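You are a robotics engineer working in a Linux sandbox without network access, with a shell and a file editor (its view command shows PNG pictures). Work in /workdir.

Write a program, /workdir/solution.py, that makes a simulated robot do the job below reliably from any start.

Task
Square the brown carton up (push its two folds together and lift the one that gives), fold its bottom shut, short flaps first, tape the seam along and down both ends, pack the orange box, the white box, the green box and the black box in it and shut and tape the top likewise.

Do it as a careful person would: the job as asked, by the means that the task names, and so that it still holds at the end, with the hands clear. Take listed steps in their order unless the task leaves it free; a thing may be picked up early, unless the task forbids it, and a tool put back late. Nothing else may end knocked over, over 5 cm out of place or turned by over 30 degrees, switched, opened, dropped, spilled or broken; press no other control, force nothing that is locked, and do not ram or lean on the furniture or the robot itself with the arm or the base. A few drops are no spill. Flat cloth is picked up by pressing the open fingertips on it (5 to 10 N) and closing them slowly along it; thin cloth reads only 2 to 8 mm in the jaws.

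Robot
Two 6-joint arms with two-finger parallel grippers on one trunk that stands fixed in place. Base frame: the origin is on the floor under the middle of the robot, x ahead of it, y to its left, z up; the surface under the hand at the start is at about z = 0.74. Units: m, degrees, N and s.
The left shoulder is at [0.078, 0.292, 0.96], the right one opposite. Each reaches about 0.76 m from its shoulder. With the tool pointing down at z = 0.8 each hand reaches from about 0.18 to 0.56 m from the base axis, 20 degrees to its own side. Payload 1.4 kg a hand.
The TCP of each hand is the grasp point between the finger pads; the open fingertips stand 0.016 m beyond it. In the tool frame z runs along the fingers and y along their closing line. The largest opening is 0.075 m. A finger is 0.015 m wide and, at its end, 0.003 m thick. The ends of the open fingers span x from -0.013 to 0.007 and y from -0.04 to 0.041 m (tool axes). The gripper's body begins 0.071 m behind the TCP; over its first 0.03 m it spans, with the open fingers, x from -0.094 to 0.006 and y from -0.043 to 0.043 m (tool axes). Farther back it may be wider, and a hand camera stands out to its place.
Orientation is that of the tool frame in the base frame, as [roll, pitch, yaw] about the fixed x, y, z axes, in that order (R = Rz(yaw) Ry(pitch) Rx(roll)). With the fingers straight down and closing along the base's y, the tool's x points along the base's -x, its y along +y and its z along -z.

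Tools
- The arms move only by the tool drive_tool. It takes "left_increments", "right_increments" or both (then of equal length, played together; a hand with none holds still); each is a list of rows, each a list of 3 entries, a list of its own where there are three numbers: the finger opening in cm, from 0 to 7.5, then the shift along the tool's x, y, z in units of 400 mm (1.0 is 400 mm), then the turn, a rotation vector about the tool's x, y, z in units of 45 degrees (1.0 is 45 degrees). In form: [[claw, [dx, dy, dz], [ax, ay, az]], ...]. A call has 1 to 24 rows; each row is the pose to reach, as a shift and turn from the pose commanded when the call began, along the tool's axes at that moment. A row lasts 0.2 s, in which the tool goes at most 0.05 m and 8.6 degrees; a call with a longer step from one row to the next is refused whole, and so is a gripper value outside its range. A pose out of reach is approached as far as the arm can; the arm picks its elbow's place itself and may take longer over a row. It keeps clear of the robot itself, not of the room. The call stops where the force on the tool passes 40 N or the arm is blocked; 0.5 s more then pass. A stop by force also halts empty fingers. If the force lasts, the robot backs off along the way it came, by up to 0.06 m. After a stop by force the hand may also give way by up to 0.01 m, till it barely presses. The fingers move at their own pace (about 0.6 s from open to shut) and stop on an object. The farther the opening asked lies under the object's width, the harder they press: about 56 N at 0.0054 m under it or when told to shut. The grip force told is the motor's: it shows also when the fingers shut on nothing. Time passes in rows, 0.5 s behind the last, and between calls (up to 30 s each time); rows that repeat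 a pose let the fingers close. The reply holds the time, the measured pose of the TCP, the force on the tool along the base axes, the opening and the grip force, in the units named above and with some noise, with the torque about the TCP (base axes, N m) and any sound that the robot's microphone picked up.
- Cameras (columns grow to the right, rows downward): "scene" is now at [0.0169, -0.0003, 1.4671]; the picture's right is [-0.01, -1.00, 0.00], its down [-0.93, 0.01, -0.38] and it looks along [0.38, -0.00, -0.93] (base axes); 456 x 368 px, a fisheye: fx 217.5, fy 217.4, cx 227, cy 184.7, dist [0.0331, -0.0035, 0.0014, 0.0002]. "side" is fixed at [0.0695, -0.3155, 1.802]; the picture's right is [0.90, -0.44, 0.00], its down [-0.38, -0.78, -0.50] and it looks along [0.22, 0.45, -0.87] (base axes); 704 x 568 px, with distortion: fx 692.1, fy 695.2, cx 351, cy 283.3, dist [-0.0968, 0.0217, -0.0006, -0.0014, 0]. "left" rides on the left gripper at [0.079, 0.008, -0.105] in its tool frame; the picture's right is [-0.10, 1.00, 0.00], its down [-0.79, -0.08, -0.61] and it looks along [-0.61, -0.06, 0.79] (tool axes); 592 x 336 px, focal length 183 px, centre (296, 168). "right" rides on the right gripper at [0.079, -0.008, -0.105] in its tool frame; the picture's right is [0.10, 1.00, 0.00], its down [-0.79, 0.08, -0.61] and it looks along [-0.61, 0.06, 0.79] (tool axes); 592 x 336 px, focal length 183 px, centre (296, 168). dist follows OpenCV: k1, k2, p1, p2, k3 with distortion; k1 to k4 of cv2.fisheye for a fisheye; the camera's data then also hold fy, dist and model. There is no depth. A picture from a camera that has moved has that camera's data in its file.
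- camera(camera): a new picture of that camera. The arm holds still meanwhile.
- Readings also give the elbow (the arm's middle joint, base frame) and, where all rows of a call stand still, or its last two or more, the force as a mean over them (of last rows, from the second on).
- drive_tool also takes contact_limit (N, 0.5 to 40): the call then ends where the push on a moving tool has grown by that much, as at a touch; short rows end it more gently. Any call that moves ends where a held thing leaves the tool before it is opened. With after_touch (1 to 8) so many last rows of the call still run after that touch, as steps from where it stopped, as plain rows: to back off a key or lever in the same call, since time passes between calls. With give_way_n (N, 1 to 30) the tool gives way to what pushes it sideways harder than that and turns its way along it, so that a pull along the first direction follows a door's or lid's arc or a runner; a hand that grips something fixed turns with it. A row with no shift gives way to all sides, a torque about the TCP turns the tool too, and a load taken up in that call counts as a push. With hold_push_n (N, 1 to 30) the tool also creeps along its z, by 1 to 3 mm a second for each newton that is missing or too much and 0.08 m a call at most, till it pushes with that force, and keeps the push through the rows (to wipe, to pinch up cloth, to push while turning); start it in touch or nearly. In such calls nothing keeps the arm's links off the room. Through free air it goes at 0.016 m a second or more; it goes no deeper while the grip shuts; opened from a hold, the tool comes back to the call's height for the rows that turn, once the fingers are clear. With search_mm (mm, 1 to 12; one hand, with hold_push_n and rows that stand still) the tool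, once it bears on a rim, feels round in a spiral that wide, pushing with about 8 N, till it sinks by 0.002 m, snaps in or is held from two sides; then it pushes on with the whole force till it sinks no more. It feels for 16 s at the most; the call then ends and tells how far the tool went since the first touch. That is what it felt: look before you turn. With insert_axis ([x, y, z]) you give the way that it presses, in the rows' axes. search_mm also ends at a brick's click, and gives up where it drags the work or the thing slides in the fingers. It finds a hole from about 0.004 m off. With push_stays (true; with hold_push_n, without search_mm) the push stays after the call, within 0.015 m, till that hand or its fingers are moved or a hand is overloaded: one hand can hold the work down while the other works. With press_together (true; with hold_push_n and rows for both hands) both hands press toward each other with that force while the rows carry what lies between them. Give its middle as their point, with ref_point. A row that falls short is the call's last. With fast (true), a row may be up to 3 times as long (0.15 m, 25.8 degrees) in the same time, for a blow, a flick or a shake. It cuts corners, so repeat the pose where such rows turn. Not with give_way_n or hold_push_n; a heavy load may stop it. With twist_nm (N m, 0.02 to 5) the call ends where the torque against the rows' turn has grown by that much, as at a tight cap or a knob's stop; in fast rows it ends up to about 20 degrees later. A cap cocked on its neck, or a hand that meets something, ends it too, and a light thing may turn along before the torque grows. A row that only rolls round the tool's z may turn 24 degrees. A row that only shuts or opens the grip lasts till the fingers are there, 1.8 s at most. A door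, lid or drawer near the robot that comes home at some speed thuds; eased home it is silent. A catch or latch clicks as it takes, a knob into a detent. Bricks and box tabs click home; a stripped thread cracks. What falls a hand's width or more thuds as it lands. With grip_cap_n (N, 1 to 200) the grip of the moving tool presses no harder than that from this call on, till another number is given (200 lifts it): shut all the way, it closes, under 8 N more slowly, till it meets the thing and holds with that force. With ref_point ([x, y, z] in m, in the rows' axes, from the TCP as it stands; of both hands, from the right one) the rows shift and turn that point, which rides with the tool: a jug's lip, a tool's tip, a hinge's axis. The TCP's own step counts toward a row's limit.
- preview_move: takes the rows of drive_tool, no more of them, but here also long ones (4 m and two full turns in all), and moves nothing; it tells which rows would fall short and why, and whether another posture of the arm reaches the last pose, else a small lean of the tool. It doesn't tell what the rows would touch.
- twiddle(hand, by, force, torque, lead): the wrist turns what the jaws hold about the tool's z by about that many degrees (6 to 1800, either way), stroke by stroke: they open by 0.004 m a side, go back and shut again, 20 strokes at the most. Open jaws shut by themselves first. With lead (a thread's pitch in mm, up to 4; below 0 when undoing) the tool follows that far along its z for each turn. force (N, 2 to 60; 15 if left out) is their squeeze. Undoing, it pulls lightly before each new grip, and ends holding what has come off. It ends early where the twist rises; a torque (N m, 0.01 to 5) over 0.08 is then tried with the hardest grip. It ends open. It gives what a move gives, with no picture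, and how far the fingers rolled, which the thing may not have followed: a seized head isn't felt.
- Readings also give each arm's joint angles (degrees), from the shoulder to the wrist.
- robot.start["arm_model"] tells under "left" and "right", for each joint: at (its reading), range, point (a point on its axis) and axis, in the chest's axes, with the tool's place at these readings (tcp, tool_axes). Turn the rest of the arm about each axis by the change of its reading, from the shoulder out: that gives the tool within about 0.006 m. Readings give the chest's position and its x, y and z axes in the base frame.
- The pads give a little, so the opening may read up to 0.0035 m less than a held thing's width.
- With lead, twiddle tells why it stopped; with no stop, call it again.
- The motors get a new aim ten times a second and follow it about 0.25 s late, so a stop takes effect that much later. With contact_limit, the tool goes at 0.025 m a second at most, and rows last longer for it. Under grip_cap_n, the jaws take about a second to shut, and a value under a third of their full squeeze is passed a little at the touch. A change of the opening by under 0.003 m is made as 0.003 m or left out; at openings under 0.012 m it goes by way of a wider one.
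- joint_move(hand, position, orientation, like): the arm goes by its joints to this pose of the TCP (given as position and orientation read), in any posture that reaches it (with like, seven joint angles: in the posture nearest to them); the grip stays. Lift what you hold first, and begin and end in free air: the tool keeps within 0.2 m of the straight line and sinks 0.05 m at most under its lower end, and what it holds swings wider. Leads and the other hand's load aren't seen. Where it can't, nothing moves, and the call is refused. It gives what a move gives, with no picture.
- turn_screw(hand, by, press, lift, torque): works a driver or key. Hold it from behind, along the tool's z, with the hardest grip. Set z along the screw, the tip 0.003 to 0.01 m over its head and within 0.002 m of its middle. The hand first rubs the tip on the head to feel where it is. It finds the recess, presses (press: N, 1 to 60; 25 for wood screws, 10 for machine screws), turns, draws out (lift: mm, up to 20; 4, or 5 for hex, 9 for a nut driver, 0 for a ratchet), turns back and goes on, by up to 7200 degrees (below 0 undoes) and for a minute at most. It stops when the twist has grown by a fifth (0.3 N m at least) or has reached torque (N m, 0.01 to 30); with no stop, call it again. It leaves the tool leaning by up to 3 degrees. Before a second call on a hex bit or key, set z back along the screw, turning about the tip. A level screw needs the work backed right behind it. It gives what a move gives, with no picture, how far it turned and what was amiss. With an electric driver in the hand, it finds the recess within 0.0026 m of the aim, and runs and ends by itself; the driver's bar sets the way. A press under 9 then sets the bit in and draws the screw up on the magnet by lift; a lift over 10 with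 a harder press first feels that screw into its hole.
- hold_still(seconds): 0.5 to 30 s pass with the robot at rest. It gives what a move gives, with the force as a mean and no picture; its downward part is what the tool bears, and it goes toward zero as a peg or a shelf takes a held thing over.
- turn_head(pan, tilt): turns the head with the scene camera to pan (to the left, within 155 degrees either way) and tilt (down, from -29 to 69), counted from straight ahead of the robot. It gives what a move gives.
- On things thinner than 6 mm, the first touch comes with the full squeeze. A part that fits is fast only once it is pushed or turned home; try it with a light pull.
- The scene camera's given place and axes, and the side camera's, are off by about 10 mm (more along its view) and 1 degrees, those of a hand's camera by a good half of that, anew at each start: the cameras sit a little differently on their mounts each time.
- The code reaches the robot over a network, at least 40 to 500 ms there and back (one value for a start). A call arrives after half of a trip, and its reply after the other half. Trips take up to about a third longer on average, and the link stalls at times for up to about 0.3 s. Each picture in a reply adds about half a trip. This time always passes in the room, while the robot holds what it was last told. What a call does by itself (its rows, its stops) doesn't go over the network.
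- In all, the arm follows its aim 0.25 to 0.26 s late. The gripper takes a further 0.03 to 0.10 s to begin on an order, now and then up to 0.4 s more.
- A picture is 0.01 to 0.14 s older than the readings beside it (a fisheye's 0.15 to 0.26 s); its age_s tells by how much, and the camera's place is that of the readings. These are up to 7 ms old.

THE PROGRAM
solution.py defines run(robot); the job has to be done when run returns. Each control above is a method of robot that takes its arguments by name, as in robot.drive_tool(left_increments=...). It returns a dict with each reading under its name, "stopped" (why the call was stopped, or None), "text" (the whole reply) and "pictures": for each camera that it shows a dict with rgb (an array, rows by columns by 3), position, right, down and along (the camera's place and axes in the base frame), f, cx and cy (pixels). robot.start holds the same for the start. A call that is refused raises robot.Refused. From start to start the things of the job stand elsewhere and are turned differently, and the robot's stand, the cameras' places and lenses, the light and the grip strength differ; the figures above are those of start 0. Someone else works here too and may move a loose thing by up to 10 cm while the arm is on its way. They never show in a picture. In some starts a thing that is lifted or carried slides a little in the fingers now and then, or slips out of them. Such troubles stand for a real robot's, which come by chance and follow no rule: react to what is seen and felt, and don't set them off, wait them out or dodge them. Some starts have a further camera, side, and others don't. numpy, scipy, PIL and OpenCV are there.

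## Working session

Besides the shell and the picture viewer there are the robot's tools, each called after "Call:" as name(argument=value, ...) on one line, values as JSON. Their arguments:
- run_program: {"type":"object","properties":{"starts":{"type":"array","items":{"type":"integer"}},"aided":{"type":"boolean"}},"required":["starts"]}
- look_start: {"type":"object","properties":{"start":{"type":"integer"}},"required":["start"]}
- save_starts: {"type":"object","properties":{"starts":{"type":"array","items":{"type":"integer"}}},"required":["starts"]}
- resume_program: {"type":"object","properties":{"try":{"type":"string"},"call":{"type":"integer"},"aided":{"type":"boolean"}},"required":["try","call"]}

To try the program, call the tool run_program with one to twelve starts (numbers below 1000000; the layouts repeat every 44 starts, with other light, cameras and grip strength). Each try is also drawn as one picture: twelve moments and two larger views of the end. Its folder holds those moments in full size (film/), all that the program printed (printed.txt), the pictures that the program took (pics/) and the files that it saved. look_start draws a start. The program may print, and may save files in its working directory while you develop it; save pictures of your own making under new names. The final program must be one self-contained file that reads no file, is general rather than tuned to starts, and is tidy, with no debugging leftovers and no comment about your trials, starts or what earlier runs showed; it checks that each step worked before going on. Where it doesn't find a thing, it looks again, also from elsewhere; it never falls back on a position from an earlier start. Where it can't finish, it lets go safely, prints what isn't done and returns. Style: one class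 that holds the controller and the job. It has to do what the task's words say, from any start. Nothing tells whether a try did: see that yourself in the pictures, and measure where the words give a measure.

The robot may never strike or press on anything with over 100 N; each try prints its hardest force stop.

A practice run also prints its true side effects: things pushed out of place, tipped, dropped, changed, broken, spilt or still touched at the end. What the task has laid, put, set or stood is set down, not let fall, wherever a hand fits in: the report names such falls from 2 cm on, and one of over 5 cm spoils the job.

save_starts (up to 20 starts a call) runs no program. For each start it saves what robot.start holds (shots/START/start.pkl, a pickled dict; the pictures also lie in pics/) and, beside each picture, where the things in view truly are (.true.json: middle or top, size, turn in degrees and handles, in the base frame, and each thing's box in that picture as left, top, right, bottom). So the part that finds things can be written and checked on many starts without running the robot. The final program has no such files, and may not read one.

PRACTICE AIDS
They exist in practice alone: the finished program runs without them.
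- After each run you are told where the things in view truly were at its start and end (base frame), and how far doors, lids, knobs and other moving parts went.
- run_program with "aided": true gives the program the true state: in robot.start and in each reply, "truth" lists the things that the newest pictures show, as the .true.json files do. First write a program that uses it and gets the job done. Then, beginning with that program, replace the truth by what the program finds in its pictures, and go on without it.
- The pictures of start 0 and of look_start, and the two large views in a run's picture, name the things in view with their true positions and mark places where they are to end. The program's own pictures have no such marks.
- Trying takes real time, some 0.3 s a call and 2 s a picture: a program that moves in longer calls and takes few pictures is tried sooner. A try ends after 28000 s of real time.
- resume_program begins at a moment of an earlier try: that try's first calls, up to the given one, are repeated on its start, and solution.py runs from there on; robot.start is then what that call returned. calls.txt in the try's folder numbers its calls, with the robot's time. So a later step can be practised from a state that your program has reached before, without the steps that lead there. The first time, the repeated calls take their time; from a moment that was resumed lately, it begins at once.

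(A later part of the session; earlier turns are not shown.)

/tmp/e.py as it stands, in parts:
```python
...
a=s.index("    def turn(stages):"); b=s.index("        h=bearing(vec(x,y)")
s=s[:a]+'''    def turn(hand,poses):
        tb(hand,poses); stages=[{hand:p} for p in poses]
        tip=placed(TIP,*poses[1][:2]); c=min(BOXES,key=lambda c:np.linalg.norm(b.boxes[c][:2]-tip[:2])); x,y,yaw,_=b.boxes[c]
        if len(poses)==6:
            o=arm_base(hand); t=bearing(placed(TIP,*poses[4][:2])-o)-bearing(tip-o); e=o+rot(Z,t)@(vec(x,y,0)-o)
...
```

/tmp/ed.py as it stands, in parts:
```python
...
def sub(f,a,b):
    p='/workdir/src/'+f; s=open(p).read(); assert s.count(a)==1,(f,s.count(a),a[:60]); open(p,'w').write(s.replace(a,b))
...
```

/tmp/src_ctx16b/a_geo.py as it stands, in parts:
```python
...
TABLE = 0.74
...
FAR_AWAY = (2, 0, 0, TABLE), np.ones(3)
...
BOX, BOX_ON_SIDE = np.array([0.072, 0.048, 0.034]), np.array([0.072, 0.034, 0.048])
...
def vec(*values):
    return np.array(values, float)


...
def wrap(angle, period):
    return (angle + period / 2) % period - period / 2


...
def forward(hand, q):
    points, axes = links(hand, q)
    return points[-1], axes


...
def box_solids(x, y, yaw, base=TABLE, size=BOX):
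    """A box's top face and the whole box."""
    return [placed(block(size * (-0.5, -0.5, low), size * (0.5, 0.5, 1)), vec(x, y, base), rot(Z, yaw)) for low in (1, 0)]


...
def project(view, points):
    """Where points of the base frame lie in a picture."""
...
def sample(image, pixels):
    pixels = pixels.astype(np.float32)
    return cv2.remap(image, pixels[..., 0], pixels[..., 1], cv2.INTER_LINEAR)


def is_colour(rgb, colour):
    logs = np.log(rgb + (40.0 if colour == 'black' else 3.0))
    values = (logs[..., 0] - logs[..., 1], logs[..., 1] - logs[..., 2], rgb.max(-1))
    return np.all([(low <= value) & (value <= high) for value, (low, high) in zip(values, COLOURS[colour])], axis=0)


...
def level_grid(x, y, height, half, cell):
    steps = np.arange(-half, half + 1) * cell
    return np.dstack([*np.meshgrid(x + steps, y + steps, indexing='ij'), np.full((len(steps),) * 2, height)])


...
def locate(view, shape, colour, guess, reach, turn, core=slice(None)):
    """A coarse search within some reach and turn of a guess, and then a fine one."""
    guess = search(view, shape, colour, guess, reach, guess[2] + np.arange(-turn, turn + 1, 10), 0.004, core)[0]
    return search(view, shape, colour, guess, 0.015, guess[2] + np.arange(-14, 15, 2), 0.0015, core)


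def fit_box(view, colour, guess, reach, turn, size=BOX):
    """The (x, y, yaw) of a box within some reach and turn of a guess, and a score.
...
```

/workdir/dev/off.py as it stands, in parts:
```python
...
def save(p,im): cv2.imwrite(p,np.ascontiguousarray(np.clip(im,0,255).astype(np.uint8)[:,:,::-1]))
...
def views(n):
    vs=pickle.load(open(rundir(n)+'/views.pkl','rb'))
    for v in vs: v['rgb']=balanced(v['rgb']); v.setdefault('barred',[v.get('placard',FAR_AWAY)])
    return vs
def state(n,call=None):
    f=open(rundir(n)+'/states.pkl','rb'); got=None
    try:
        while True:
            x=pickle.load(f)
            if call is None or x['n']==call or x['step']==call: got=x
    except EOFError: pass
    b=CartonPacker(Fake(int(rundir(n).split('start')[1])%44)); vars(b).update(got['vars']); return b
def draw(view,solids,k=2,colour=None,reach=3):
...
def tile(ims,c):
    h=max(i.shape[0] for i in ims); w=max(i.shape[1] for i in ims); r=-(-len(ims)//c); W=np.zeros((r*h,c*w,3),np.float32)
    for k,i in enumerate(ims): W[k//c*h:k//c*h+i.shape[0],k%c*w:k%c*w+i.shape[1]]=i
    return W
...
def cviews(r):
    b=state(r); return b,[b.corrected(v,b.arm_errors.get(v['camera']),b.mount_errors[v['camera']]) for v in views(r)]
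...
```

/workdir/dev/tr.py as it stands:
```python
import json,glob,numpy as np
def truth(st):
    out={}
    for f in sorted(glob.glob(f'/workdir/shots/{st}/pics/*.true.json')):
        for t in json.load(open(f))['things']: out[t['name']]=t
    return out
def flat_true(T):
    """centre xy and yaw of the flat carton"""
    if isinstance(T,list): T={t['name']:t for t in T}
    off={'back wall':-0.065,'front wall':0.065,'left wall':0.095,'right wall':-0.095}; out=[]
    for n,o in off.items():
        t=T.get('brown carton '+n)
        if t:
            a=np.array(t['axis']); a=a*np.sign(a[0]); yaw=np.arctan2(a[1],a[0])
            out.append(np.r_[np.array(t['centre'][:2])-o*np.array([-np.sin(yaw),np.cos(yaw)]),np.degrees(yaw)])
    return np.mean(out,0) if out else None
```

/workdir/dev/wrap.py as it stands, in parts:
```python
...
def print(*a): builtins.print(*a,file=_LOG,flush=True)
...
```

```bash
cd /workdir; cat > /tmp/v.py <<'E'
exec(open('/workdir/dev/off.py').read())
vs=views((90,1045))
b=state((90,1045),'green')
print(b.boxes,b.placard,b.gap,b.row)
ims=[]
for i in (78,85,86,87,88):
    v=vs[i]; print(v['n'],v['why'],v['along'])
    ims.append(draw(v,box_solids(0.387,-0.463,0),k=2 if i in(85,) else 1))
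save('/tmp/a.png',tile([ims[1],tile([ims[0]]+ims[2:],2)],2))
E
python3 /tmp/v.py; sed -n '/^def search/,/^def fit_outline/p' src/a_geo.py;  sed -n '/^def locate/,/^def fit_box/p' src/a_geo.py; sed -n '/def seek/,/^    def /p' src/b_core.py
```

```text
{'black': array([ 0.385, -0.465,  0.   ,  0.74 ])} ((np.float64(0.881), np.float64(0.0755), np.float64(0.0), 0.74), array([0.4  , 0.441, 0.4  ])) ((np.float64(-0.8), 0, 0, 0.74), array([2., 2., 2.])) [array([ 0.385, -0.305,  0.   ,  0.74 ]), array([ 0.385, -0.385,  0.   ,  0.74 ]), array([ 0.385, -0.465,  0.   ,  0.74 ]), array([ 0.385, -0.545,  0.   ,  0.74 ])]
435 ['main', 'run', 'attempt', 'g', 'pack_box', 'lies_in_carton', 'find_boxes'] [ 0.4226 -0.0007 -0.9063]
470 ['main', 'run', 'attempt', 'g', 'pack_box', 'lies_in_carton', 'find_boxes'] [ 0.4226 -0.0007 -0.9063]
471 ['attempt', 'g', 'pack_box', 'lies_in_carton', 'find_boxes', 'seek', 'viewpoints'] [ 0.4226 -0.0007 -0.9063]
472 ['attempt', 'g', 'pack_box', 'bring_back', 'bring_back', 'line_boxes_up', 'find_boxes'] [ 0.4226 -0.0007 -0.9063]
473 ['pack_box', 'bring_back', 'bring_back', 'line_boxes_up', 'find_boxes', 'seek', 'viewpoints'] [ 0.4226 -0.0007 -0.9063]
def search(view, shape, colour, guess, reach, yaws, cell=0.003, core=slice(None)):
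    """The (x, y, yaw) near a guess at which the solids shape(x, y, yaw) best match a colour, and a score up to 1.

    The core solids should have the colour, and nothing should have it just outside all the solids.
    """
    corners = np.concatenate(shape(*guess[:2], 0))
    half, play = int(np.linalg.norm(np.ptp(corners, axis=0)) / 1.5 / cell) + 8, int(reach / cell)
    places = level_grid(*guess[:2], np.concatenate(shape(*guess[:2], 0)[core])[:, 2].mean(), half + play, cell)
    pixels = project(view, places)
    votes = np.where(is_colour(sample(view['rgb'], pixels), colour), 1, -1) * (sample(view['clear'], pixels) > 0)
    barred = np.any([covers(place, places[half:-half, half:-half], 0.02) for place in view['barred']], axis=0)
    found = []
    for yaw in yaws:
        solids = shape(*guess[:2], yaw)
        inside, whole = (sample(shadow(view, part), pixels[play:-play, play:-play]) // 128
                         for part in (solids[core], solids))
        rim = cv2.dilate(whole, np.ones((7, 7))) - whole
        pattern = inside / max(inside.sum(), 1) - rim / max(rim.sum(), 1)
        scores = cv2.matchTemplate(votes.astype(np.float32), pattern.astype(np.float32) / 2, cv2.TM_CCORR)
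        scores[barred] = -1
        row, column = np.unravel_index(scores.argmax(), scores.shape)
        found.append((scores.max(), *places[row + half, column + half, :2], yaw))
    score, *pose = max(found)
    return vec(*pose), score


def locate(view, shape, colour, guess, reach, turn, core=slice(None)):
    """A coarse search within some reach and turn of a guess, and then a fine one."""
    guess = search(view, shape, colour, guess, reach, guess[2] + np.arange(-turn, turn + 1, 10), 0.004, core)[0]
    return search(view, shape, colour, guess, 0.015, guess[2] + np.arange(-14, 15, 2), 0.0015, core)


def fit_box(view, colour, guess, reach, turn, size=BOX):
    """The (x, y, yaw) of a box within some reach and turn of a guess, and a score.

    The print is filtered out first. The white box stands out by its top only. Several exposures are tried:
    black has to be parted from its shadow, orange pales in bright light, and a hand's picture may be unbalanced.
    """
    shape = functools.partial(box_solids, base=guess[3], size=size)
    plain = cv2.morphologyEx(view['rgb'], cv2.MORPH_CLOSE if colour == 'white' else cv2.MORPH_OPEN,
                             np.ones((7, 7) if view['camera'] in HANDS else (3, 3)))
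    gains = {'black': (1, 1.25, 1.5), 'white': (1, 0.85, 1.2) if view['camera'] in HANDS else (1,),
             'orange': np.float32([(1, 1, 1), (1.08, 1, 1), (1.16, 1, 1)])}
    views = [dict(view, rgb=plain * gain) for gain in gains.get(colour, (1,))]
    cores = [slice(1)] * (colour == 'white') + [slice(2)] * (colour != 'white' or size is not BOX)
    rough, score, view, core = max(((*locate(view, shape, colour, guess, reach, turn, core), view, core)
                                    for view in views for core in cores), key=lambda found: found[1])
    return fit_outline(lambda x: (shape(*x)[core], [view]), rough, (0.01, 0.01, 20), colour, (3, 2, 2, 1.5))[0], score


def fit_carton(view, shape, guess, reach, turn):
    """The (x, y, yaw, skew) near a guess of the carton whose solids are shape(x, y, yaw, skew), and a score up to 1."""
    rough, cover = search(view, shape, 'brown', guess, reach, guess[2] + np.arange(-turn, turn + 1, 3))
    place, [(points, matched)] = fit_outline(lambda x: (shape(*x), [view]), (*rough, 0), (0.02, 0.02, 5, 4), 'brown',
                                             (7, 5, 3, 2))
    return place, matched / max(points, 20) * (cover > 0.5)


def tape_cover(view, carton, spots):
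    """The share of some (x, z) in the seam's plane at which the carton is more orange than to either side."""
    points = np.array([[(x, y, z) for y in (-0.044, -0.01, 0.01, 0.044)] for x, z in spots])
    rgb = sample(cv2.blur(view['rgb'], (3, 3)), project(view, placed(points, *carton)))
    tint = np.log((rgb[..., 0] + 3) / (rgb[..., 2] + 3))
    return np.mean(tint[:, 1:3].min(1) > np.maximum(tint[:, ::3].max(1), 0.3) + 0.08)


def locate(view, shape, colour, guess, reach, turn, core=slice(None)):
    """A coarse search within some reach and turn of a guess, and then a fine one."""
    guess = search(view, shape, colour, guess, reach, guess[2] + np.arange(-turn, turn + 1, 10), 0.004, core)[0]
    return search(view, shape, colour, guess, 0.015, guess[2] + np.arange(-14, 15, 2), 0.0015, core)


def fit_box(view, colour, guess, reach, turn, size=BOX):
    def seek(self, name, find):
        """What find(view) makes of the first picture in which it finds its thing."""
        for view in self.viewpoints():
            if (found := find(view)) is not None:
                return found
        raise Failure(f'the {name} was not found')

    def seek_carton(self, name, shapes, *searches):
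```

View /tmp/a.png

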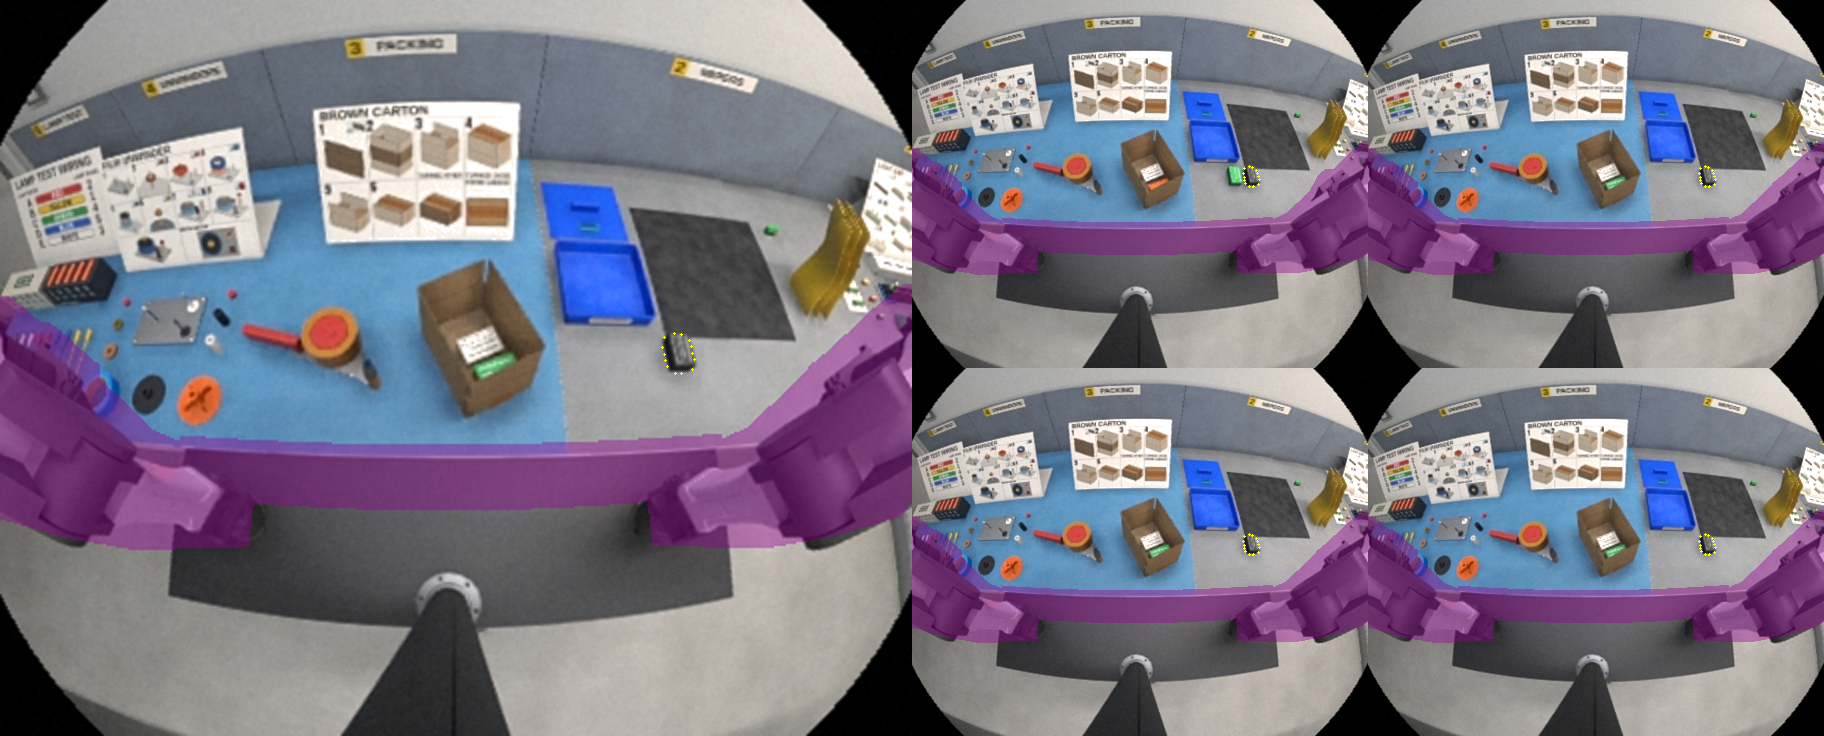

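```bash
cd /workdir; cat > /tmp/v.py <<'E'
exec(open('/workdir/dev/off.py').read())
vs=views((90,1045))
b=state((90,1045),'green')
v=vs[85]
px=project(v,vec(0.387,-0.463,0.76)).astype(int); print(px)
crop=lambda im: cv2.resize(im[px[1]-40:px[1]+25,px[0]-35:px[0]+45].astype(np.float32),None,fx=6,fy=6,interpolation=cv2.INTER_NEAREST)
plain=cv2.morphologyEx(v['rgb'],cv2.MORPH_OPEN,np.ones((3,3)))
ims=[crop(v['rgb']),crop(plain)]
for g in (0.7,0.85,1,1.25):
    m=is_colour(plain*g,'black'); ims.append(crop(np.dstack([m*255.]*3)))
    vv=dict(v,rgb=plain*g,barred=[b.placard,b.gap])
    for reach in (0.02,0.14):
        print(g,reach,locate(vv,functools.partial(box_solids,base=TABLE,size=BOX),'black',vec(0.385,-0.465,0,TABLE),reach,90,slice(2)))
print(plain[px[1]-10:px[1]+10,px[0]-10:px[0]+10].max(-1).astype(int))
save('/tmp/a.png',tile(ims,3))
E
python3 /tmp/v.py; cat dev/percept2.py; cat dev/percept.py
```

```text
[339 175]
0.7 0.02 (array([ 0.385, -0.461,  6.   ]), np.float32(0.5516109))
0.7 0.14 (array([ 0.385, -0.461,  6.   ]), np.float32(0.5516109))
0.85 0.02 (array([ 0.388, -0.461,  0.   ]), np.float32(0.63995254))
0.85 0.14 (array([ 0.388, -0.461,  0.   ]), np.float32(0.63995254))
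1 0.02 (array([ 0.3795, -0.4545, 56.    ]), np.float32(0.3926691))
1 0.14 (array([ 0.3795, -0.4545, 56.    ]), np.float32(0.3926691))
1.25 0.02 (array([ 0.383, -0.457,  0.   ]), np.float32(0.29700926))
1.25 0.14 (array([ 0.468 , -0.4945, 82.    ]), np.float32(0.40452465))
[[157 153 136  95  66  66  68  72  74  75  75  75  73  73  73  73  73  72  72  72]
 [154 153 146 108  66  66  79  79  79  79  79  79  75  76  76  76  73  74  74  74]
 [153 153 146 108  62  60  90  98  98 105 105 105  96  96  96  82  78  78  75  74]
 [153 152 146 108  52  53  90  98  98 105 106 106 106 106 106  96 100 100 100  98]
 [150 144 118  71  35  48  90  98  98 105 106 106 106 116 116 116 139 154 154 154]
 [150 140  97  41  26  47  90  95  95 102 115 115 115 116 128 128 139 162 171 173]
 [150 138  95  38  28  43  84  93  93 104 116 116 116 116 128 128 139 162 171 173]
 [151 141 107  46  28  35  60  93  97 104 116 116 116 113 128 128 129 162 171 173]
 [151 141 116  53  29  33  52  93  97 104 116 116 116 106 128 128 128 154 171 172]
 [151 141 120  66  33  33  48  91  97  97 102 113 113 113 115 115 115 137 169 171]
 [148 140 125  78  34  31  41  82  96  96 103 125 125 125 115 115 115 128 164 170]
 [147 140 131  92  38  27  32  66  96  99 103 125 125 125 115 115 115 125 158 169]
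 [146 140 134 106  47  28  29  50  96 100 103 125 125 125 115 115 115 115 153 168]
 [145 138 136 115  57  32  29  46  90 100 100 107 107 107 106 106 106 106 141 168]
 [141 137 137 122  72  35  29  43  89 102 102 102 102 102  98 106 106 106 134 168]
 [144 138 138 127  85  38  29  36  73 102 102 102 102  97  93 106 106 106 124 161]
 [147 141 141 134  98  41  28  32  58 102 102 102 102  97  93  94  97  97 115 156]
 [151 144 142 140 112  48  28  32  46  72  72  72  72  72  70  67  68  70 105 152]
 [153 147 145 145 123  59  29  31  34  41  41  41  44  44  44  43  47  77 124 159]
 [153 149 148 145 133  82  36  35  33  36  36  36  36  36  37  51  79 120 155 168]]
exec(open('/workdir/dev/off.py').read())
import os,multiprocessing
def one(d):
    r=int(d[:3]),int(d.split('start')[1])
    try: b=state(r,'stock'); vs=views(r)
    except Exception as e: return []
    out=[]
    for v in vs:
        if 'take_stock' in v['why'] and 'find_boxes' in v['why'] and v['camera']=='scene':
            for c in COL:
                t=v['truth'].get(c+' box')
                if not t: continue
                p=vec(*t['centre'][:2],t['yaw'],TABLE)
                vv=dict(v,barred=[b.placard,((0.5, b.gun_home[1] + 0.6, 0, TABLE), np.ones(3)),((*b.gun_place, TABLE), GUN - 0.08)])
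                f,s=fit_box(vv,c,p,0.03,90)
                vv['barred']=vv['barred']+[(p,vec(0.09,0.09,0.1))]
                f2,s2=fit_box(vv,c,vec(0.48,-0.03,0,TABLE),0.32,90)
                out.append((d,c,float(s),float(s2),f2,wrap(f[2]-p[2],180),(f-p[:3])[:2]*1000))
            break
    return out
COL=sys.argv[1].split(',')
ds=[d for d in sorted(os.listdir('/workdir/runs')) if d[:3] in sys.argv[2:]]
with multiprocessing.Pool(2) as P: R=sum(P.map(one,ds),[])
for c in COL:
    r=[x for x in R if x[1]==c]; print(c,len(r),'true score pct',np.percentile([x[2] for x in r],[0,3,10,50]).round(2),'false',np.percentile([x[3] for x in r],[50,90,97,100]).round(2))
    for x in sorted(r,key=lambda x:x[2]-x[3])[:4]: print('   ',x[0],'%.2f %.2f'%x[2:4],x[4].round(2),'yawerr %.0f'%x[5],x[6].round())
    print('   yaw err',np.percentile([abs(x[5]) for x in r],[50,90,100]).round())
exec(open('/workdir/dev/off.py').read())
import os,multiprocessing
def one(st):
    b=CartonPacker(Fake(st)); T=truth(st); v=b.look('scene'); raw=b.robot.start['pictures']['scene']['rgb']
    mat=raw[is_colour(raw,'mat')]; gain=MAT/np.median(mat,0)
    b.placard=find_placard(v); v['barred']=[b.placard]
    g=T.get('red tape gun') or truth(st%44).get('red tape gun')
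    if not g: return []
    b.gun_home=b.gun_place=vec(*g['centre'][:2],g['yaw'])+(0.012,0,0)
    out=[]
    for c in COL:
        t=T.get(c+' box')
        if not t: continue
        p=vec(*t['centre'][:2],t['yaw'],TABLE)
        vis=(sample(v['clear'],project(v,box_solids(*p[:3])[1][None]))>0).all()
        vv=dict(v,barred=[b.placard,((0.5, b.gun_home[1] + 0.6, 0, TABLE), np.ones(3)),((*b.gun_place, TABLE), GUN - 0.08)])
        if vis:
            f,s=fit_box(vv,c,p,0.03,90)
            vv['barred']=vv['barred']+[(p,vec(0.09,0.09,0.1))]
            f2,s2=fit_box(vv,c,vec(0.48,-0.03,0,TABLE),0.32,90)
            out.append((st,c,float(s),float(s2),f2,wrap(f[2]-p[2],180),gain))
    return out
COL=sys.argv[1].split(',')
sts=sorted(int(x) for x in os.listdir('/workdir/shots'))
with multiprocessing.Pool(2) as P: R=sum(P.map(one,sts),[])
for c in COL:
    r=[x for x in R if x[1]==c]; print(c,len(r),'true score pct',np.percentile([x[2] for x in r],[0,3,10,50]).round(2),'false',np.percentile([x[3] for x in r],[50,90,97,100]).round(2))
    for x in sorted(r,key=lambda x:x[2]-x[3])[:5]: print('   ',x[0],'%.2f %.2f'%x[2:4],x[4].round(2),'yawerr %.0f'%x[5],x[6].round(2))
    print('   yaw err',np.percentile([abs(x[5]) for x in r],[50,90,100]).round())
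```

View /tmp/a.png

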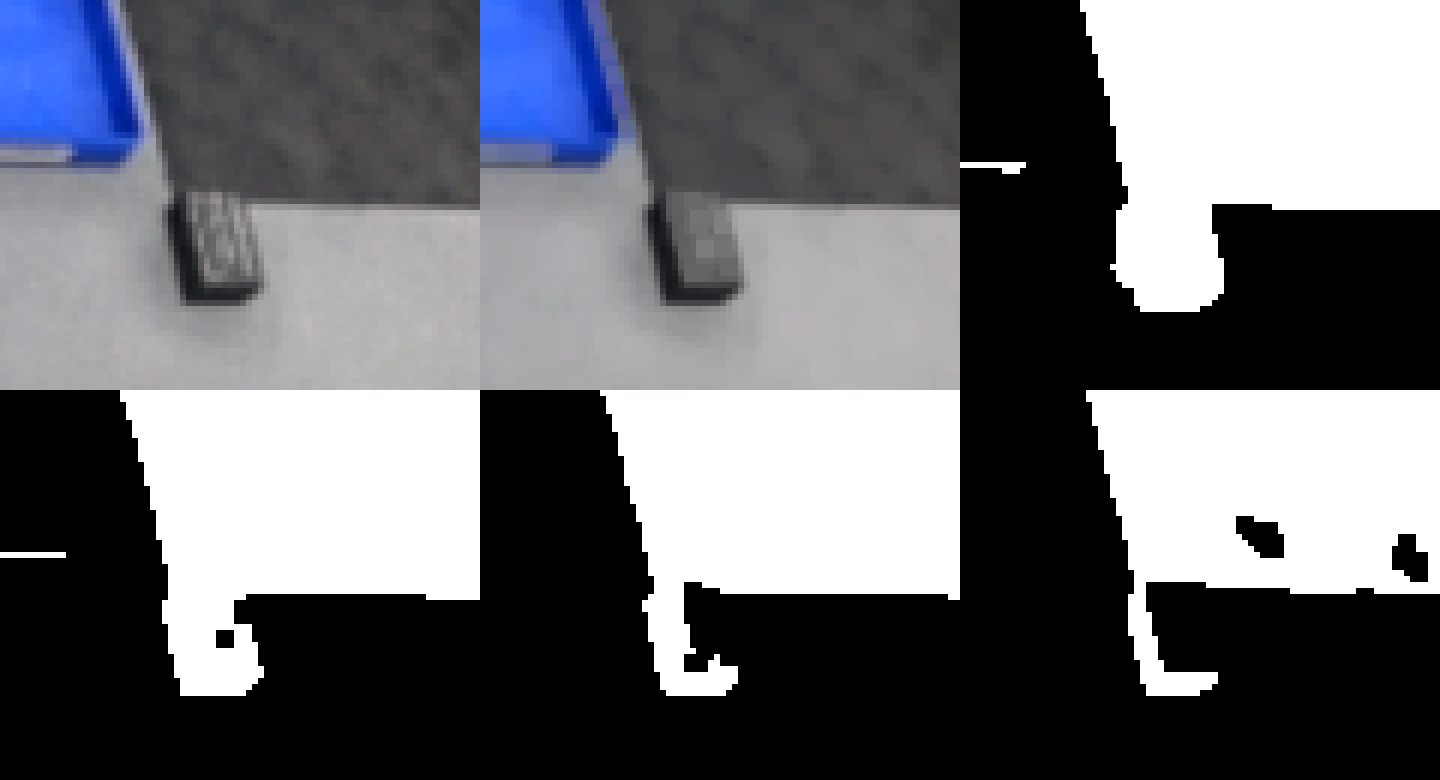

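```bash
cd /workdir; cat > dev/percept3.py <<'E'
# scores for boxes waiting in the row (scene and hand views), true and false
exec(open('/workdir/dev/off.py').read())
import os,multiprocessing
def one(d):
    r=int(d[:3]),int(d.split('start')[1])
    try: b=state(r,'stock'); bb,vs=cviews(r)
    except Exception as e: return []
    out=[]; done=set()
    for v in vs:
        why=v['why']
        if ('lies_in_carton' in why and v['camera']=='scene') or (why[-1]=='pick_box' and v['camera'] in HANDS):
            for c in COL:
                t=v['truth'].get(c+' box')
                if not t or t['centre'][2]>0.77: continue
                p=vec(*t['centre'][:2],t['yaw'],TABLE+(t['centre'][2]>0.763)*0.01)
                hand=v['camera'] in HANDS
                if hand and np.linalg.norm(forward(v['camera'],v['joints'])[0][:2]-p[:2])>0.075: continue
                if not hand and p[1]>-0.25: continue
                key=(c,v['camera'],'load_box' in why)
                if key in done: continue
                done.add(key)
                vv=dict(v,barred=[b.placard,getattr(b,'gap',FAR_AWAY),((0.5, b.gun_home[1] + 0.6, 0, TABLE), np.ones(3))])
                f,s=fit_box(vv,c,p,0.03,20 if hand else 90)
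                vv['barred']=vv['barred']+[(p,vec(0.09,0.09,0.1))]
                f2,s2=fit_box(vv,c,p,0.22,90) if not hand else (f,0)
                out.append((d+':%d'%v['n'],c,float(s),float(s2),f2,wrap(f[2]-p[2],180),(f-p[:3])[:2]*1000,hand))
    return out
COL=sys.argv[1].split(',')
ds=[d for d in sorted(os.listdir('/workdir/runs')) if d[:3] in sys.argv[2:]]
with multiprocessing.Pool(2) as P: R=sum(P.map(one,ds),[])
for c in COL:
  for hand in (False,True):
    r=[x for x in R if x[1]==c and x[7]==hand]; print(c,'hand' if hand else 'scene',len(r),'true score pct',np.percentile([x[2] for x in r],[0,3,10,50]).round(2),'false',np.percentile([x[3] for x in r],[50,90,97,100]).round(2))
    for x in sorted(r,key=lambda x:x[2]-x[3])[:3]: print('   ',x[0],'%.2f %.2f'%x[2:4],x[4].round(2),'yawerr %.0f'%x[5],x[6].round())
    print('   yaw err',np.percentile([abs(x[5]) for x in r],[50,90,100]).round(),'pos',np.percentile([np.linalg.norm(x[6]) for x in r],[50,90,100]).round(1))
E
time python3 dev/percept3.py black,white 081 086 090; sed -n '/^def level_grid/,/^def /p;/^def find_placard/,/^def search/p' src/a_geo.py | head -70
```

```text
black scene 32 true score pct [0.41 0.5  0.59 0.71] false [0.41 0.47 0.49 0.52]
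    090_start1045:372 0.41 0.43 [  0.47  -0.49 266.56] yawerr -86 [ -8. -17.]
    090_start1011:375 0.51 0.38 [  0.46  -0.44 265.52] yawerr -87 [ -4. -25.]
    081_start48:385 0.59 0.41 [ 0.41 -0.38  2.06] yawerr 84 [  6. -14.]
   yaw err [ 3. 88. 90.] pos [ 4.6 16.2 25.7]
black hand 92 true score pct [0.54 0.67 0.74 0.9 ] false [0. 0. 0. 0.]
    090_start1048:490 0.54 0.00 [  0.37  -0.38 180.27] yawerr 1 [1. 1.]
    081_start69:462 0.59 0.00 [ 0.37 -0.59  0.15] yawerr 0 [ 2. -1.]
    086_start102:427 0.64 0.00 [  0.4   -0.46 180.44] yawerr 0 [-0. -1.]
   yaw err [0. 1. 2.] pos [ 2.7  5.5 10.6]
white scene 32 true score pct [0.71 0.73 0.78 0.87] false [0.16 0.18 0.18 0.18]
    086_start94:400 0.71 0.18 [  0.27  -0.74 -57.  ] yawerr 5 [2. 1.]
    086_start110:438 0.73 0.17 [   0.26   -0.76 -238.  ] yawerr 1 [-5. -2.]
    090_start1030:400 0.73 0.13 [  0.27  -0.7  129.  ] yawerr -5 [-3. -2.]
   yaw err [1. 3. 5.] pos [3.5 6.7 7.5]
white hand 81 true score pct [0.68 0.81 0.89 0.93] false [0. 0. 0. 0.]
    090_start1044:150 0.68 0.00 [  0.29   0.02 -41.22] yawerr -0 [-3.  0.]
    090_start1010:95 0.70 0.00 [ 0.64  0.03 -6.25] yawerr 1 [4. 4.]
    090_start1010:105 0.79 0.00 [ 0.63 -0.06 -7.72] yawerr 0 [ 1. -3.]
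   yaw err [0. 1. 1.] pos [ 2.6  5.2 10.5]
def level_grid(x, y, height, half, cell):
    steps = np.arange(-half, half + 1) * cell
    return np.dstack([*np.meshgrid(x + steps, y + steps, indexing='ij'), np.full((len(steps),) * 2, height)])


def find_placard(view):
def find_placard(view):
    """The obstacle that begins at the foot of the wide white card of instructions, if one stands on the bench."""
    places = level_grid(0.75, 0.05, TABLE, 120, 0.003)
    white = is_colour(sample(view['rgb'], project(view, places)), 'white')
    _, labels, extents, _ = cv2.connectedComponentsWithStats(white.astype(np.uint8))
    widths = extents[1:, cv2.CC_STAT_WIDTH]
    if widths.max(initial=0) < 60:
        return FAR_AWAY
    card = labels == 1 + widths.argmax()
    foot = places[card.argmax(0), np.arange(len(card))][card.any(0)]
    x, y, _ = foot[foot[:, 0] < np.median(foot[:, 0]) + 0.045].T
    slope, offset = siegelslopes(x, y)
    axes = rot(Z, -np.degrees(np.arctan(slope)))
    middle = vec(offset + slope * y.mean(), y.mean(), 0) + 0.2 * axes[:, 0]
    return (*middle[:2], bearing(axes[:, 0]), TABLE), vec(0.4, np.ptp(y), 0.4)


def find_gap(view):
    """The obstacle that takes up the room in front of the bench, up to where the mat begins."""
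    places = level_grid(0.3, 0.1, TABLE, 60, 0.005)
    on_mat = is_colour(sample(view['rgb'], project(view, places)), 'mat').mean(1) > 0.2
    return (places[on_mat.argmax(), 0, 0] - 1, 0, 0, TABLE), vec(2, 2, 2)


def search(view, shape, colour, guess, reach, yaws, cell=0.003, core=slice(None)):
real	0m59.430s
user	1m36.047s
sys	0m8.508s
```

```bash
cd /workdir; cat > /tmp/e.py <<'E'
exec(open('/workdir/dev/ed.py').read())
sub('a_geo.py','''def fit_box(view, colour, guess, reach, turn, size=BOX):''','''def without_stretches(view, colour, guess, reach):
    """A picture in which the stretches of a colour that are too wide to be a box count as hidden."""
    pixels = project(view, level_grid(*guess[:2], TABLE, int(reach / 0.004) + 50, 0.004))
    tinted = is_colour(sample(view['rgb'], pixels), colour).astype(np.uint8)
    rows, columns = np.indices(view['clear'].shape)
    clear = view['clear'].copy()
    for border in cv2.findContours(cv2.morphologyEx(tinted, cv2.MORPH_OPEN, np.ones((31, 31))), cv2.RETR_EXTERNAL,
                                   cv2.CHAIN_APPROX_NONE)[0]:
        cv2.fillPoly(clear, [np.rint(pixels[border[:, 0, 1], border[:, 0, 0]]).astype(np.int32)], 0)
    return dict(view, clear=clear)


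def fit_box(view, colour, guess, reach, turn, size=BOX):''')
sub('a_geo.py','''    rows, columns = np.indices(view['clear'].shape)
''','')
sub('a_geo.py',"'black': (1, 1.25, 1.5)","'black': (0.82, 1, 1.25, 1.5)")
sub('a_geo.py',"views = [dict(view, rgb=plain * gain) for gain in gains.get(colour, (1,))]","views = [without_stretches(dict(view, rgb=plain * gain), colour, guess, reach) for gain in gains.get(colour, (1,))]")
E
python3 /tmp/e.py; time python3 dev/percept3.py black,white 081 086 090
```

```text
black scene 32 true score pct [0.48 0.55 0.59 0.72] false [0.47 0.54 0.56 0.58]
    090_start1045:372 0.48 0.56 [  0.47  -0.49 269.47] yawerr 89 [ -9. -19.]
    090_start1011:375 0.55 0.48 [  0.46  -0.44 267.84] yawerr -3 [ 6. -3.]
    090_start1030:400 0.68 0.58 [ 0.3  -0.18  9.15] yawerr 5 [-2.  1.]
   yaw err [ 2. 88. 89.] pos [ 4.6 15.4 21.3]
black hand 92 true score pct [0.6  0.73 0.79 0.91] false [0. 0. 0. 0.]
    081_start69:462 0.60 0.00 [ 0.37 -0.59  0.19] yawerr 0 [ 2. -1.]
    090_start1048:490 0.63 0.00 [  0.37  -0.38 180.27] yawerr 1 [1. 1.]
    086_start102:427 0.64 0.00 [  0.4   -0.46 180.44] yawerr 0 [-0. -1.]
   yaw err [0. 1. 2.] pos [ 2.7  5.5 10.6]
white scene 32 true score pct [0.71 0.73 0.78 0.87] false [0.16 0.18 0.18 0.18]
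    086_start94:400 0.71 0.18 [  0.27  -0.74 -57.  ] yawerr 5 [2. 1.]
    086_start110:438 0.73 0.17 [   0.26   -0.76 -238.  ] yawerr 1 [-5. -2.]
    090_start1030:400 0.73 0.13 [  0.27  -0.7  129.  ] yawerr -5 [-3. -2.]
   yaw err [1. 3. 5.] pos [3.5 6.7 7.5]
white hand 81 true score pct [0.68 0.81 0.89 0.93] false [0. 0. 0. 0.]
    090_start1044:150 0.68 0.00 [  0.29   0.02 -41.22] yawerr -0 [-3.  0.]
    090_start1010:95 0.70 0.00 [ 0.64  0.03 -6.25] yawerr 1 [4. 4.]
    090_start1010:105 0.79 0.00 [ 0.63 -0.06 -7.72] yawerr 0 [ 1. -3.]
   yaw err [0. 1. 1.] pos [ 2.6  5.2 10.5]
real	1m1.626s
user	1m43.105s
sys	0m6.205s
```

```bash
cd /workdir; cat > /tmp/v.py <<'E'
exec(open('/workdir/dev/off.py').read())
ims=[]
for r,n in (((90,1045),470),((90,1011),None),((90,1030),None)):
    b,vs=cviews(r)
    v=[v for v in vs if 'lies_in_carton' in v['why'] and (n is None or v['n']==n)][-1]
    t=v['truth']['black box']; p=vec(*t['centre'][:2],t['yaw'],TABLE)
    px=project(v,vec(*p[:2],0.76)).astype(int)
    crop=lambda im: cv2.resize(im[px[1]-80:px[1]+35,px[0]-45:px[0]+75].astype(np.float32),None,fx=3,fy=3,interpolation=cv2.INTER_NEAREST)
    plain=cv2.morphologyEx(v['rgb'],cv2.MORPH_OPEN,np.ones((3,3)))
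    ims.append(crop(v['rgb']))
    for g in (0.82,1,1.25,1.5):
        vv=without_stretches(dict(v,rgb=plain*g,barred=[b.placard,b.gap]),'black',p,0.14)
        m=is_colour(plain*g,'black'); ims.append(crop(np.dstack([m*255.,m*255.*(vv['clear']>0),255.*(vv['clear']==0)])))
        print(r,g,p,[locate(vv,functools.partial(box_solids,base=TABLE,size=BOX),'black',p,reach,90,slice(2)) for reach in (0.02,0.14)])
save('/tmp/a.png',tile(ims,5))
E
python3 /tmp/v.py
```

```text
(90, 1045) 0.82 [  0.387  -0.463 180.      0.74 ] [(array([  0.388 ,  -0.4615, 180.    ]), np.float32(0.71106666)), (array([  0.388 ,  -0.4615, 180.    ]), np.float32(0.71106666))]
(90, 1045) 1 [  0.387  -0.463 180.      0.74 ] [(array([  0.3885,  -0.4605, 190.    ]), np.float32(0.40935907)), (array([  0.3885,  -0.4605, 190.    ]), np.float32(0.40935907))]
(90, 1045) 1.25 [  0.387  -0.463 180.      0.74 ] [(array([  0.3805,  -0.4545, 240.    ]), np.float32(0.2901613)), (array([  0.4655,  -0.495 , 270.    ]), np.float32(0.500001))]
(90, 1045) 1.5 [  0.387  -0.463 180.      0.74 ] [(array([  0.389 ,  -0.4615, 180.    ]), np.float32(0.25121832)), (array([  0.389 ,  -0.4615, 180.    ]), np.float32(0.25121832))]
(90, 1011) 0.82 [  0.379  -0.461 180.      0.74 ] [(array([  0.382,  -0.461, 178.   ]), np.float32(0.7587052)), (array([  0.382,  -0.461, 178.   ]), np.float32(0.7587052))]
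(90, 1011) 1 [  0.379  -0.461 180.      0.74 ] [(array([  0.3845,  -0.4625, 182.    ]), np.float32(0.760465)), (array([  0.3845,  -0.4625, 182.    ]), np.float32(0.760465))]
(90, 1011) 1.25 [  0.379  -0.461 180.      0.74 ] [(array([  0.386,  -0.464, 182.   ]), np.float32(0.43739292)), (array([  0.386,  -0.464, 182.   ]), np.float32(0.43739292))]
(90, 1011) 1.5 [  0.379  -0.461 180.      0.74 ] [(array([  0.3755,  -0.453 , 236.    ]), np.float32(0.306382)), (array([  0.465,  -0.441, 268.   ]), np.float32(0.39948124))]
(90, 1030) 0.82 [ 0.41  -0.305 -1.     0.74 ] [(array([ 0.375, -0.316, 63.   ]), np.float32(0.33142647)), (array([  0.3075,  -0.18  , -11.    ]), np.float32(0.57966584))]
(90, 1030) 1 [ 0.41  -0.305 -1.     0.74 ] [(array([ 0.4075, -0.3035, -1.    ]), np.float32(0.87511593)), (array([ 0.4075, -0.3035, -1.    ]), np.float32(0.87511593))]
(90, 1030) 1.25 [ 0.41  -0.305 -1.     0.74 ] [(array([ 0.4045, -0.3035, -3.    ]), np.float32(0.7451513)), (array([ 0.4045, -0.3035, -3.    ]), np.float32(0.7451513))]
(90, 1030) 1.5 [ 0.41  -0.305 -1.     0.74 ] [(array([ 0.4005, -0.301 , -5.    ]), np.float32(0.36879432)), (array([ 0.4005, -0.301 , -5.    ]), np.float32(0.36879432))]
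```

View /tmp/a.png

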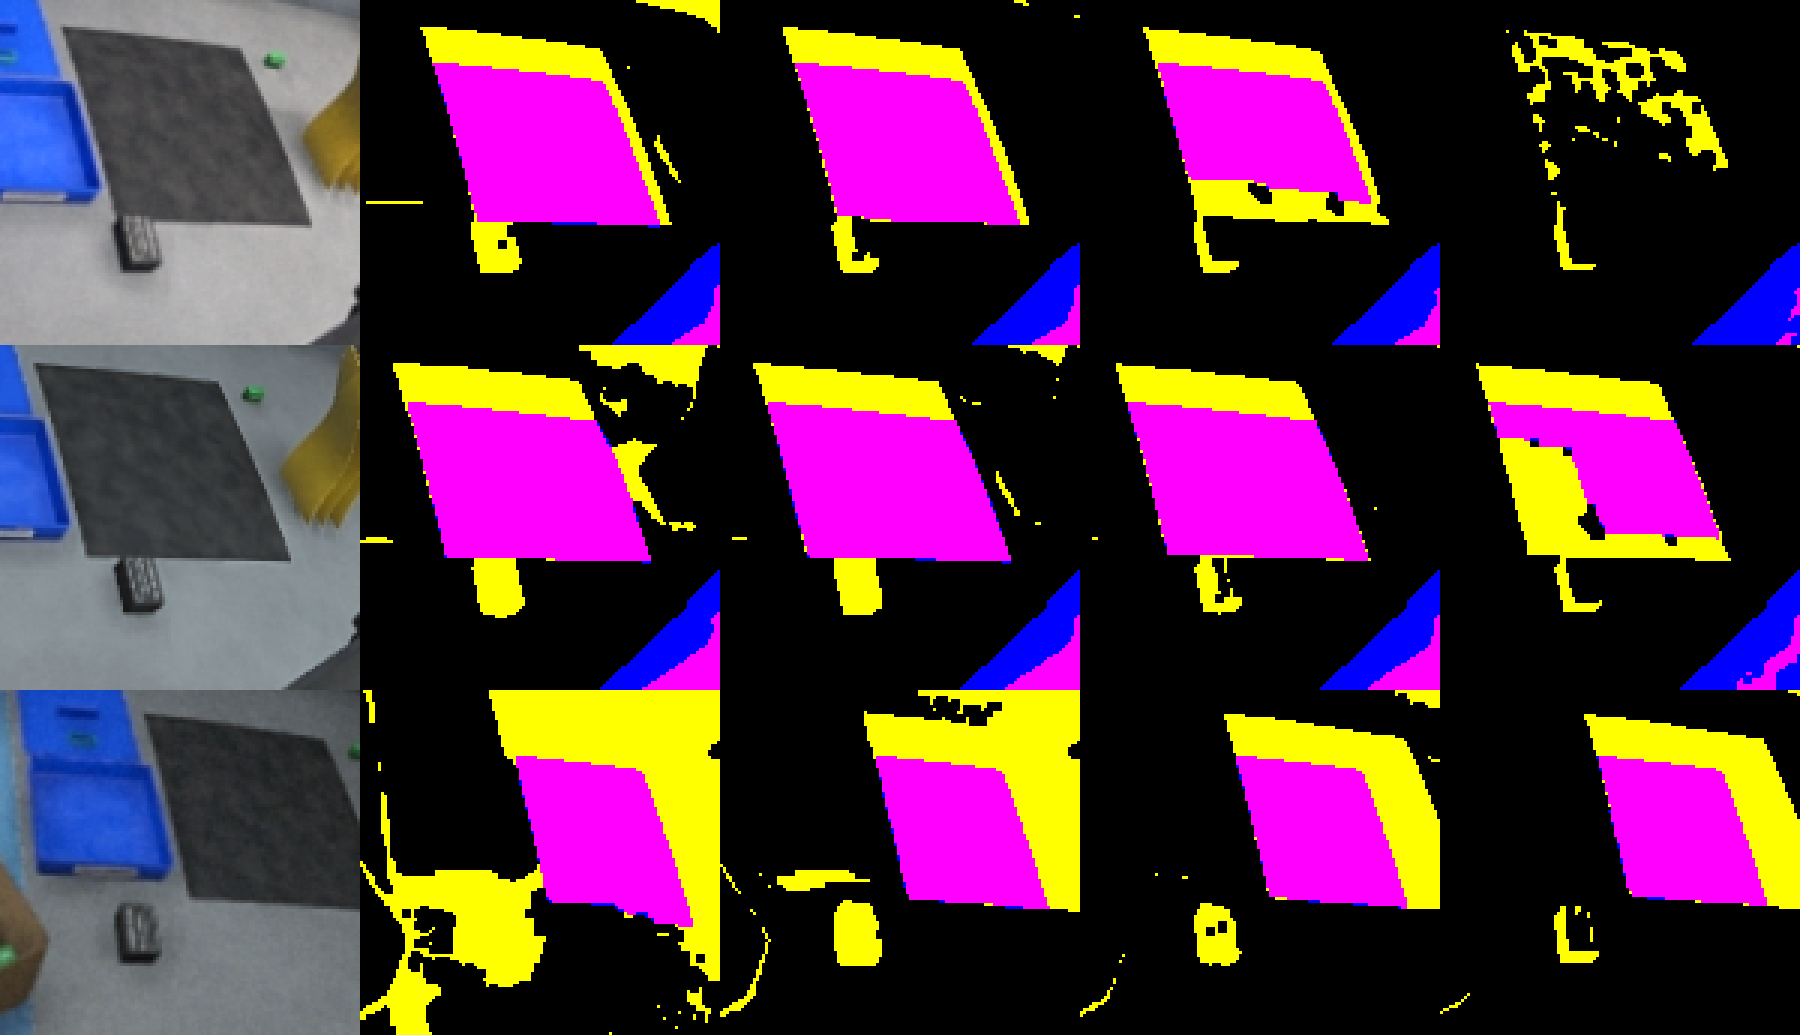

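```bash
cd /workdir; cat > /tmp/e.py <<'E'
exec(open('/workdir/dev/ed.py').read())
sub('a_geo.py',"'black': (0.82, 1, 1.25, 1.5)","'black': (min(132 / bench, 1.1), 1, 1.25, 1.5)")
sub('a_geo.py',"""    gains = {'black'""","""    view = without_stretches(dict(view, rgb=plain), colour, guess, reach)
    bench = np.percentile(sample(plain, project(view, level_grid(*guess[:2], TABLE, 10, 0.01)))[..., 1], 70) + 1
    gains = {'black'""")
sub('a_geo.py',"views = [without_stretches(dict(view, rgb=plain * gain), colour, guess, reach) for gain in gains.get(colour, (1,))]","views = [dict(view, rgb=plain * gain) for gain in gains.get(colour, (1,))]")
E
python3 /tmp/e.py; sed -i "s/    for v in vs:/    for v in vs[::-1]:/; s/key=(c,v\['camera'\],'load_box' in why)/key=(c,v['camera'],'load_box' in why)/" dev/percept3.py; time python3 dev/percept3.py black,white 081 086 090; python3 dev/percept2.py black,white 081 086 090
```

```text
black scene 32 true score pct [0.76 0.76 0.77 0.89] false [0.24 0.47 0.52 0.56]
    086_start96:469 0.90 0.56 [   0.25   -0.39 -100.43] yawerr -2 [-2. -1.]
    086_start102:550 0.91 0.52 [  0.25  -0.51 267.42] yawerr -1 [ 2. -3.]
    090_start1048:488 0.81 0.40 [  0.44  -0.19 107.78] yawerr -1 [2. 2.]
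   yaw err [1. 2. 3.] pos [ 3.7  6.8 11. ]
black hand 92 true score pct [0.28 0.77 0.79 0.91] false [0. 0. 0. 0.]
    090_start1048:490 0.28 0.00 [  0.34  -0.37 209.  ] yawerr 30 [-27.  11.]
    090_start1011:475 0.75 0.00 [  0.38  -0.46 180.58] yawerr 1 [ 2. -0.]
    090_start1044:450 0.77 0.00 [ 0.32 -0.38  0.45] yawerr 0 [-1. -1.]
   yaw err [ 0.  1. 30.] pos [ 2.6  5.5 29. ]
white scene 32 true score pct [0.71 0.73 0.78 0.88] false [0.15 0.17 0.18 0.18]
    086_start94:432 0.71 0.18 [  0.23  -0.67 -59.  ] yawerr -0 [1. 1.]
    086_start110:470 0.73 0.17 [   0.26   -0.76 -238.  ] yawerr 1 [-5. -2.]
    090_start1030:435 0.73 0.14 [  0.27  -0.7  129.  ] yawerr -4 [-4. -3.]
   yaw err [1. 2. 4.] pos [3.6 6.7 7.5]
white hand 81 true score pct [0.68 0.81 0.88 0.93] false [0. 0. 0. 0.]
    090_start1044:150 0.68 0.00 [  0.29   0.02 -41.22] yawerr -0 [-3.  0.]
    090_start1010:95 0.70 0.00 [ 0.64  0.03 -6.25] yawerr 1 [4. 4.]
    090_start1010:105 0.79 0.00 [ 0.63 -0.06 -7.72] yawerr 0 [ 1. -3.]
   yaw err [0. 1. 1.] pos [ 2.4  5.  10.5]
black 36 true score pct [0.61 0.63 0.65 0.7 ] false [0.27 0.5  0.54 0.56]
    086_start110 0.66 0.54 [  0.25  -0.03 101.18] yawerr -2 [2. 1.]
    081_start3 0.65 0.49 [ 0.25  0.2  90.14] yawerr 4 [ 0. -1.]
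    086_start117 0.68 0.51 [ 0.25  0.08 89.37] yawerr 2 [ 4. -2.]
    081_start72 0.68 0.45 [ 0.25  0.03 88.14] yawerr 3 [1. 3.]
   yaw err [ 2.  7. 18.]
white 36 true score pct [0.72 0.73 0.8  0.89] false [0.51 0.57 0.59 0.62]
    081_start19 0.72 0.59 [ 0.77  0.2  83.91] yawerr 1 [3. 1.]
    081_start22 0.73 0.57 [ 0.78 -0.1  82.12] yawerr 1 [ 1. -2.]
    086_start102 0.78 0.55 [ 0.81 -0.16 88.77] yawerr -1 [2. 0.]
    086_start110 0.83 0.58 [  0.78  -0.1  -91.79] yawerr -3 [ 1. -2.]
   yaw err [1. 2. 3.]
real	1m1.356s
user	1m42.106s
sys	0m6.590s
```

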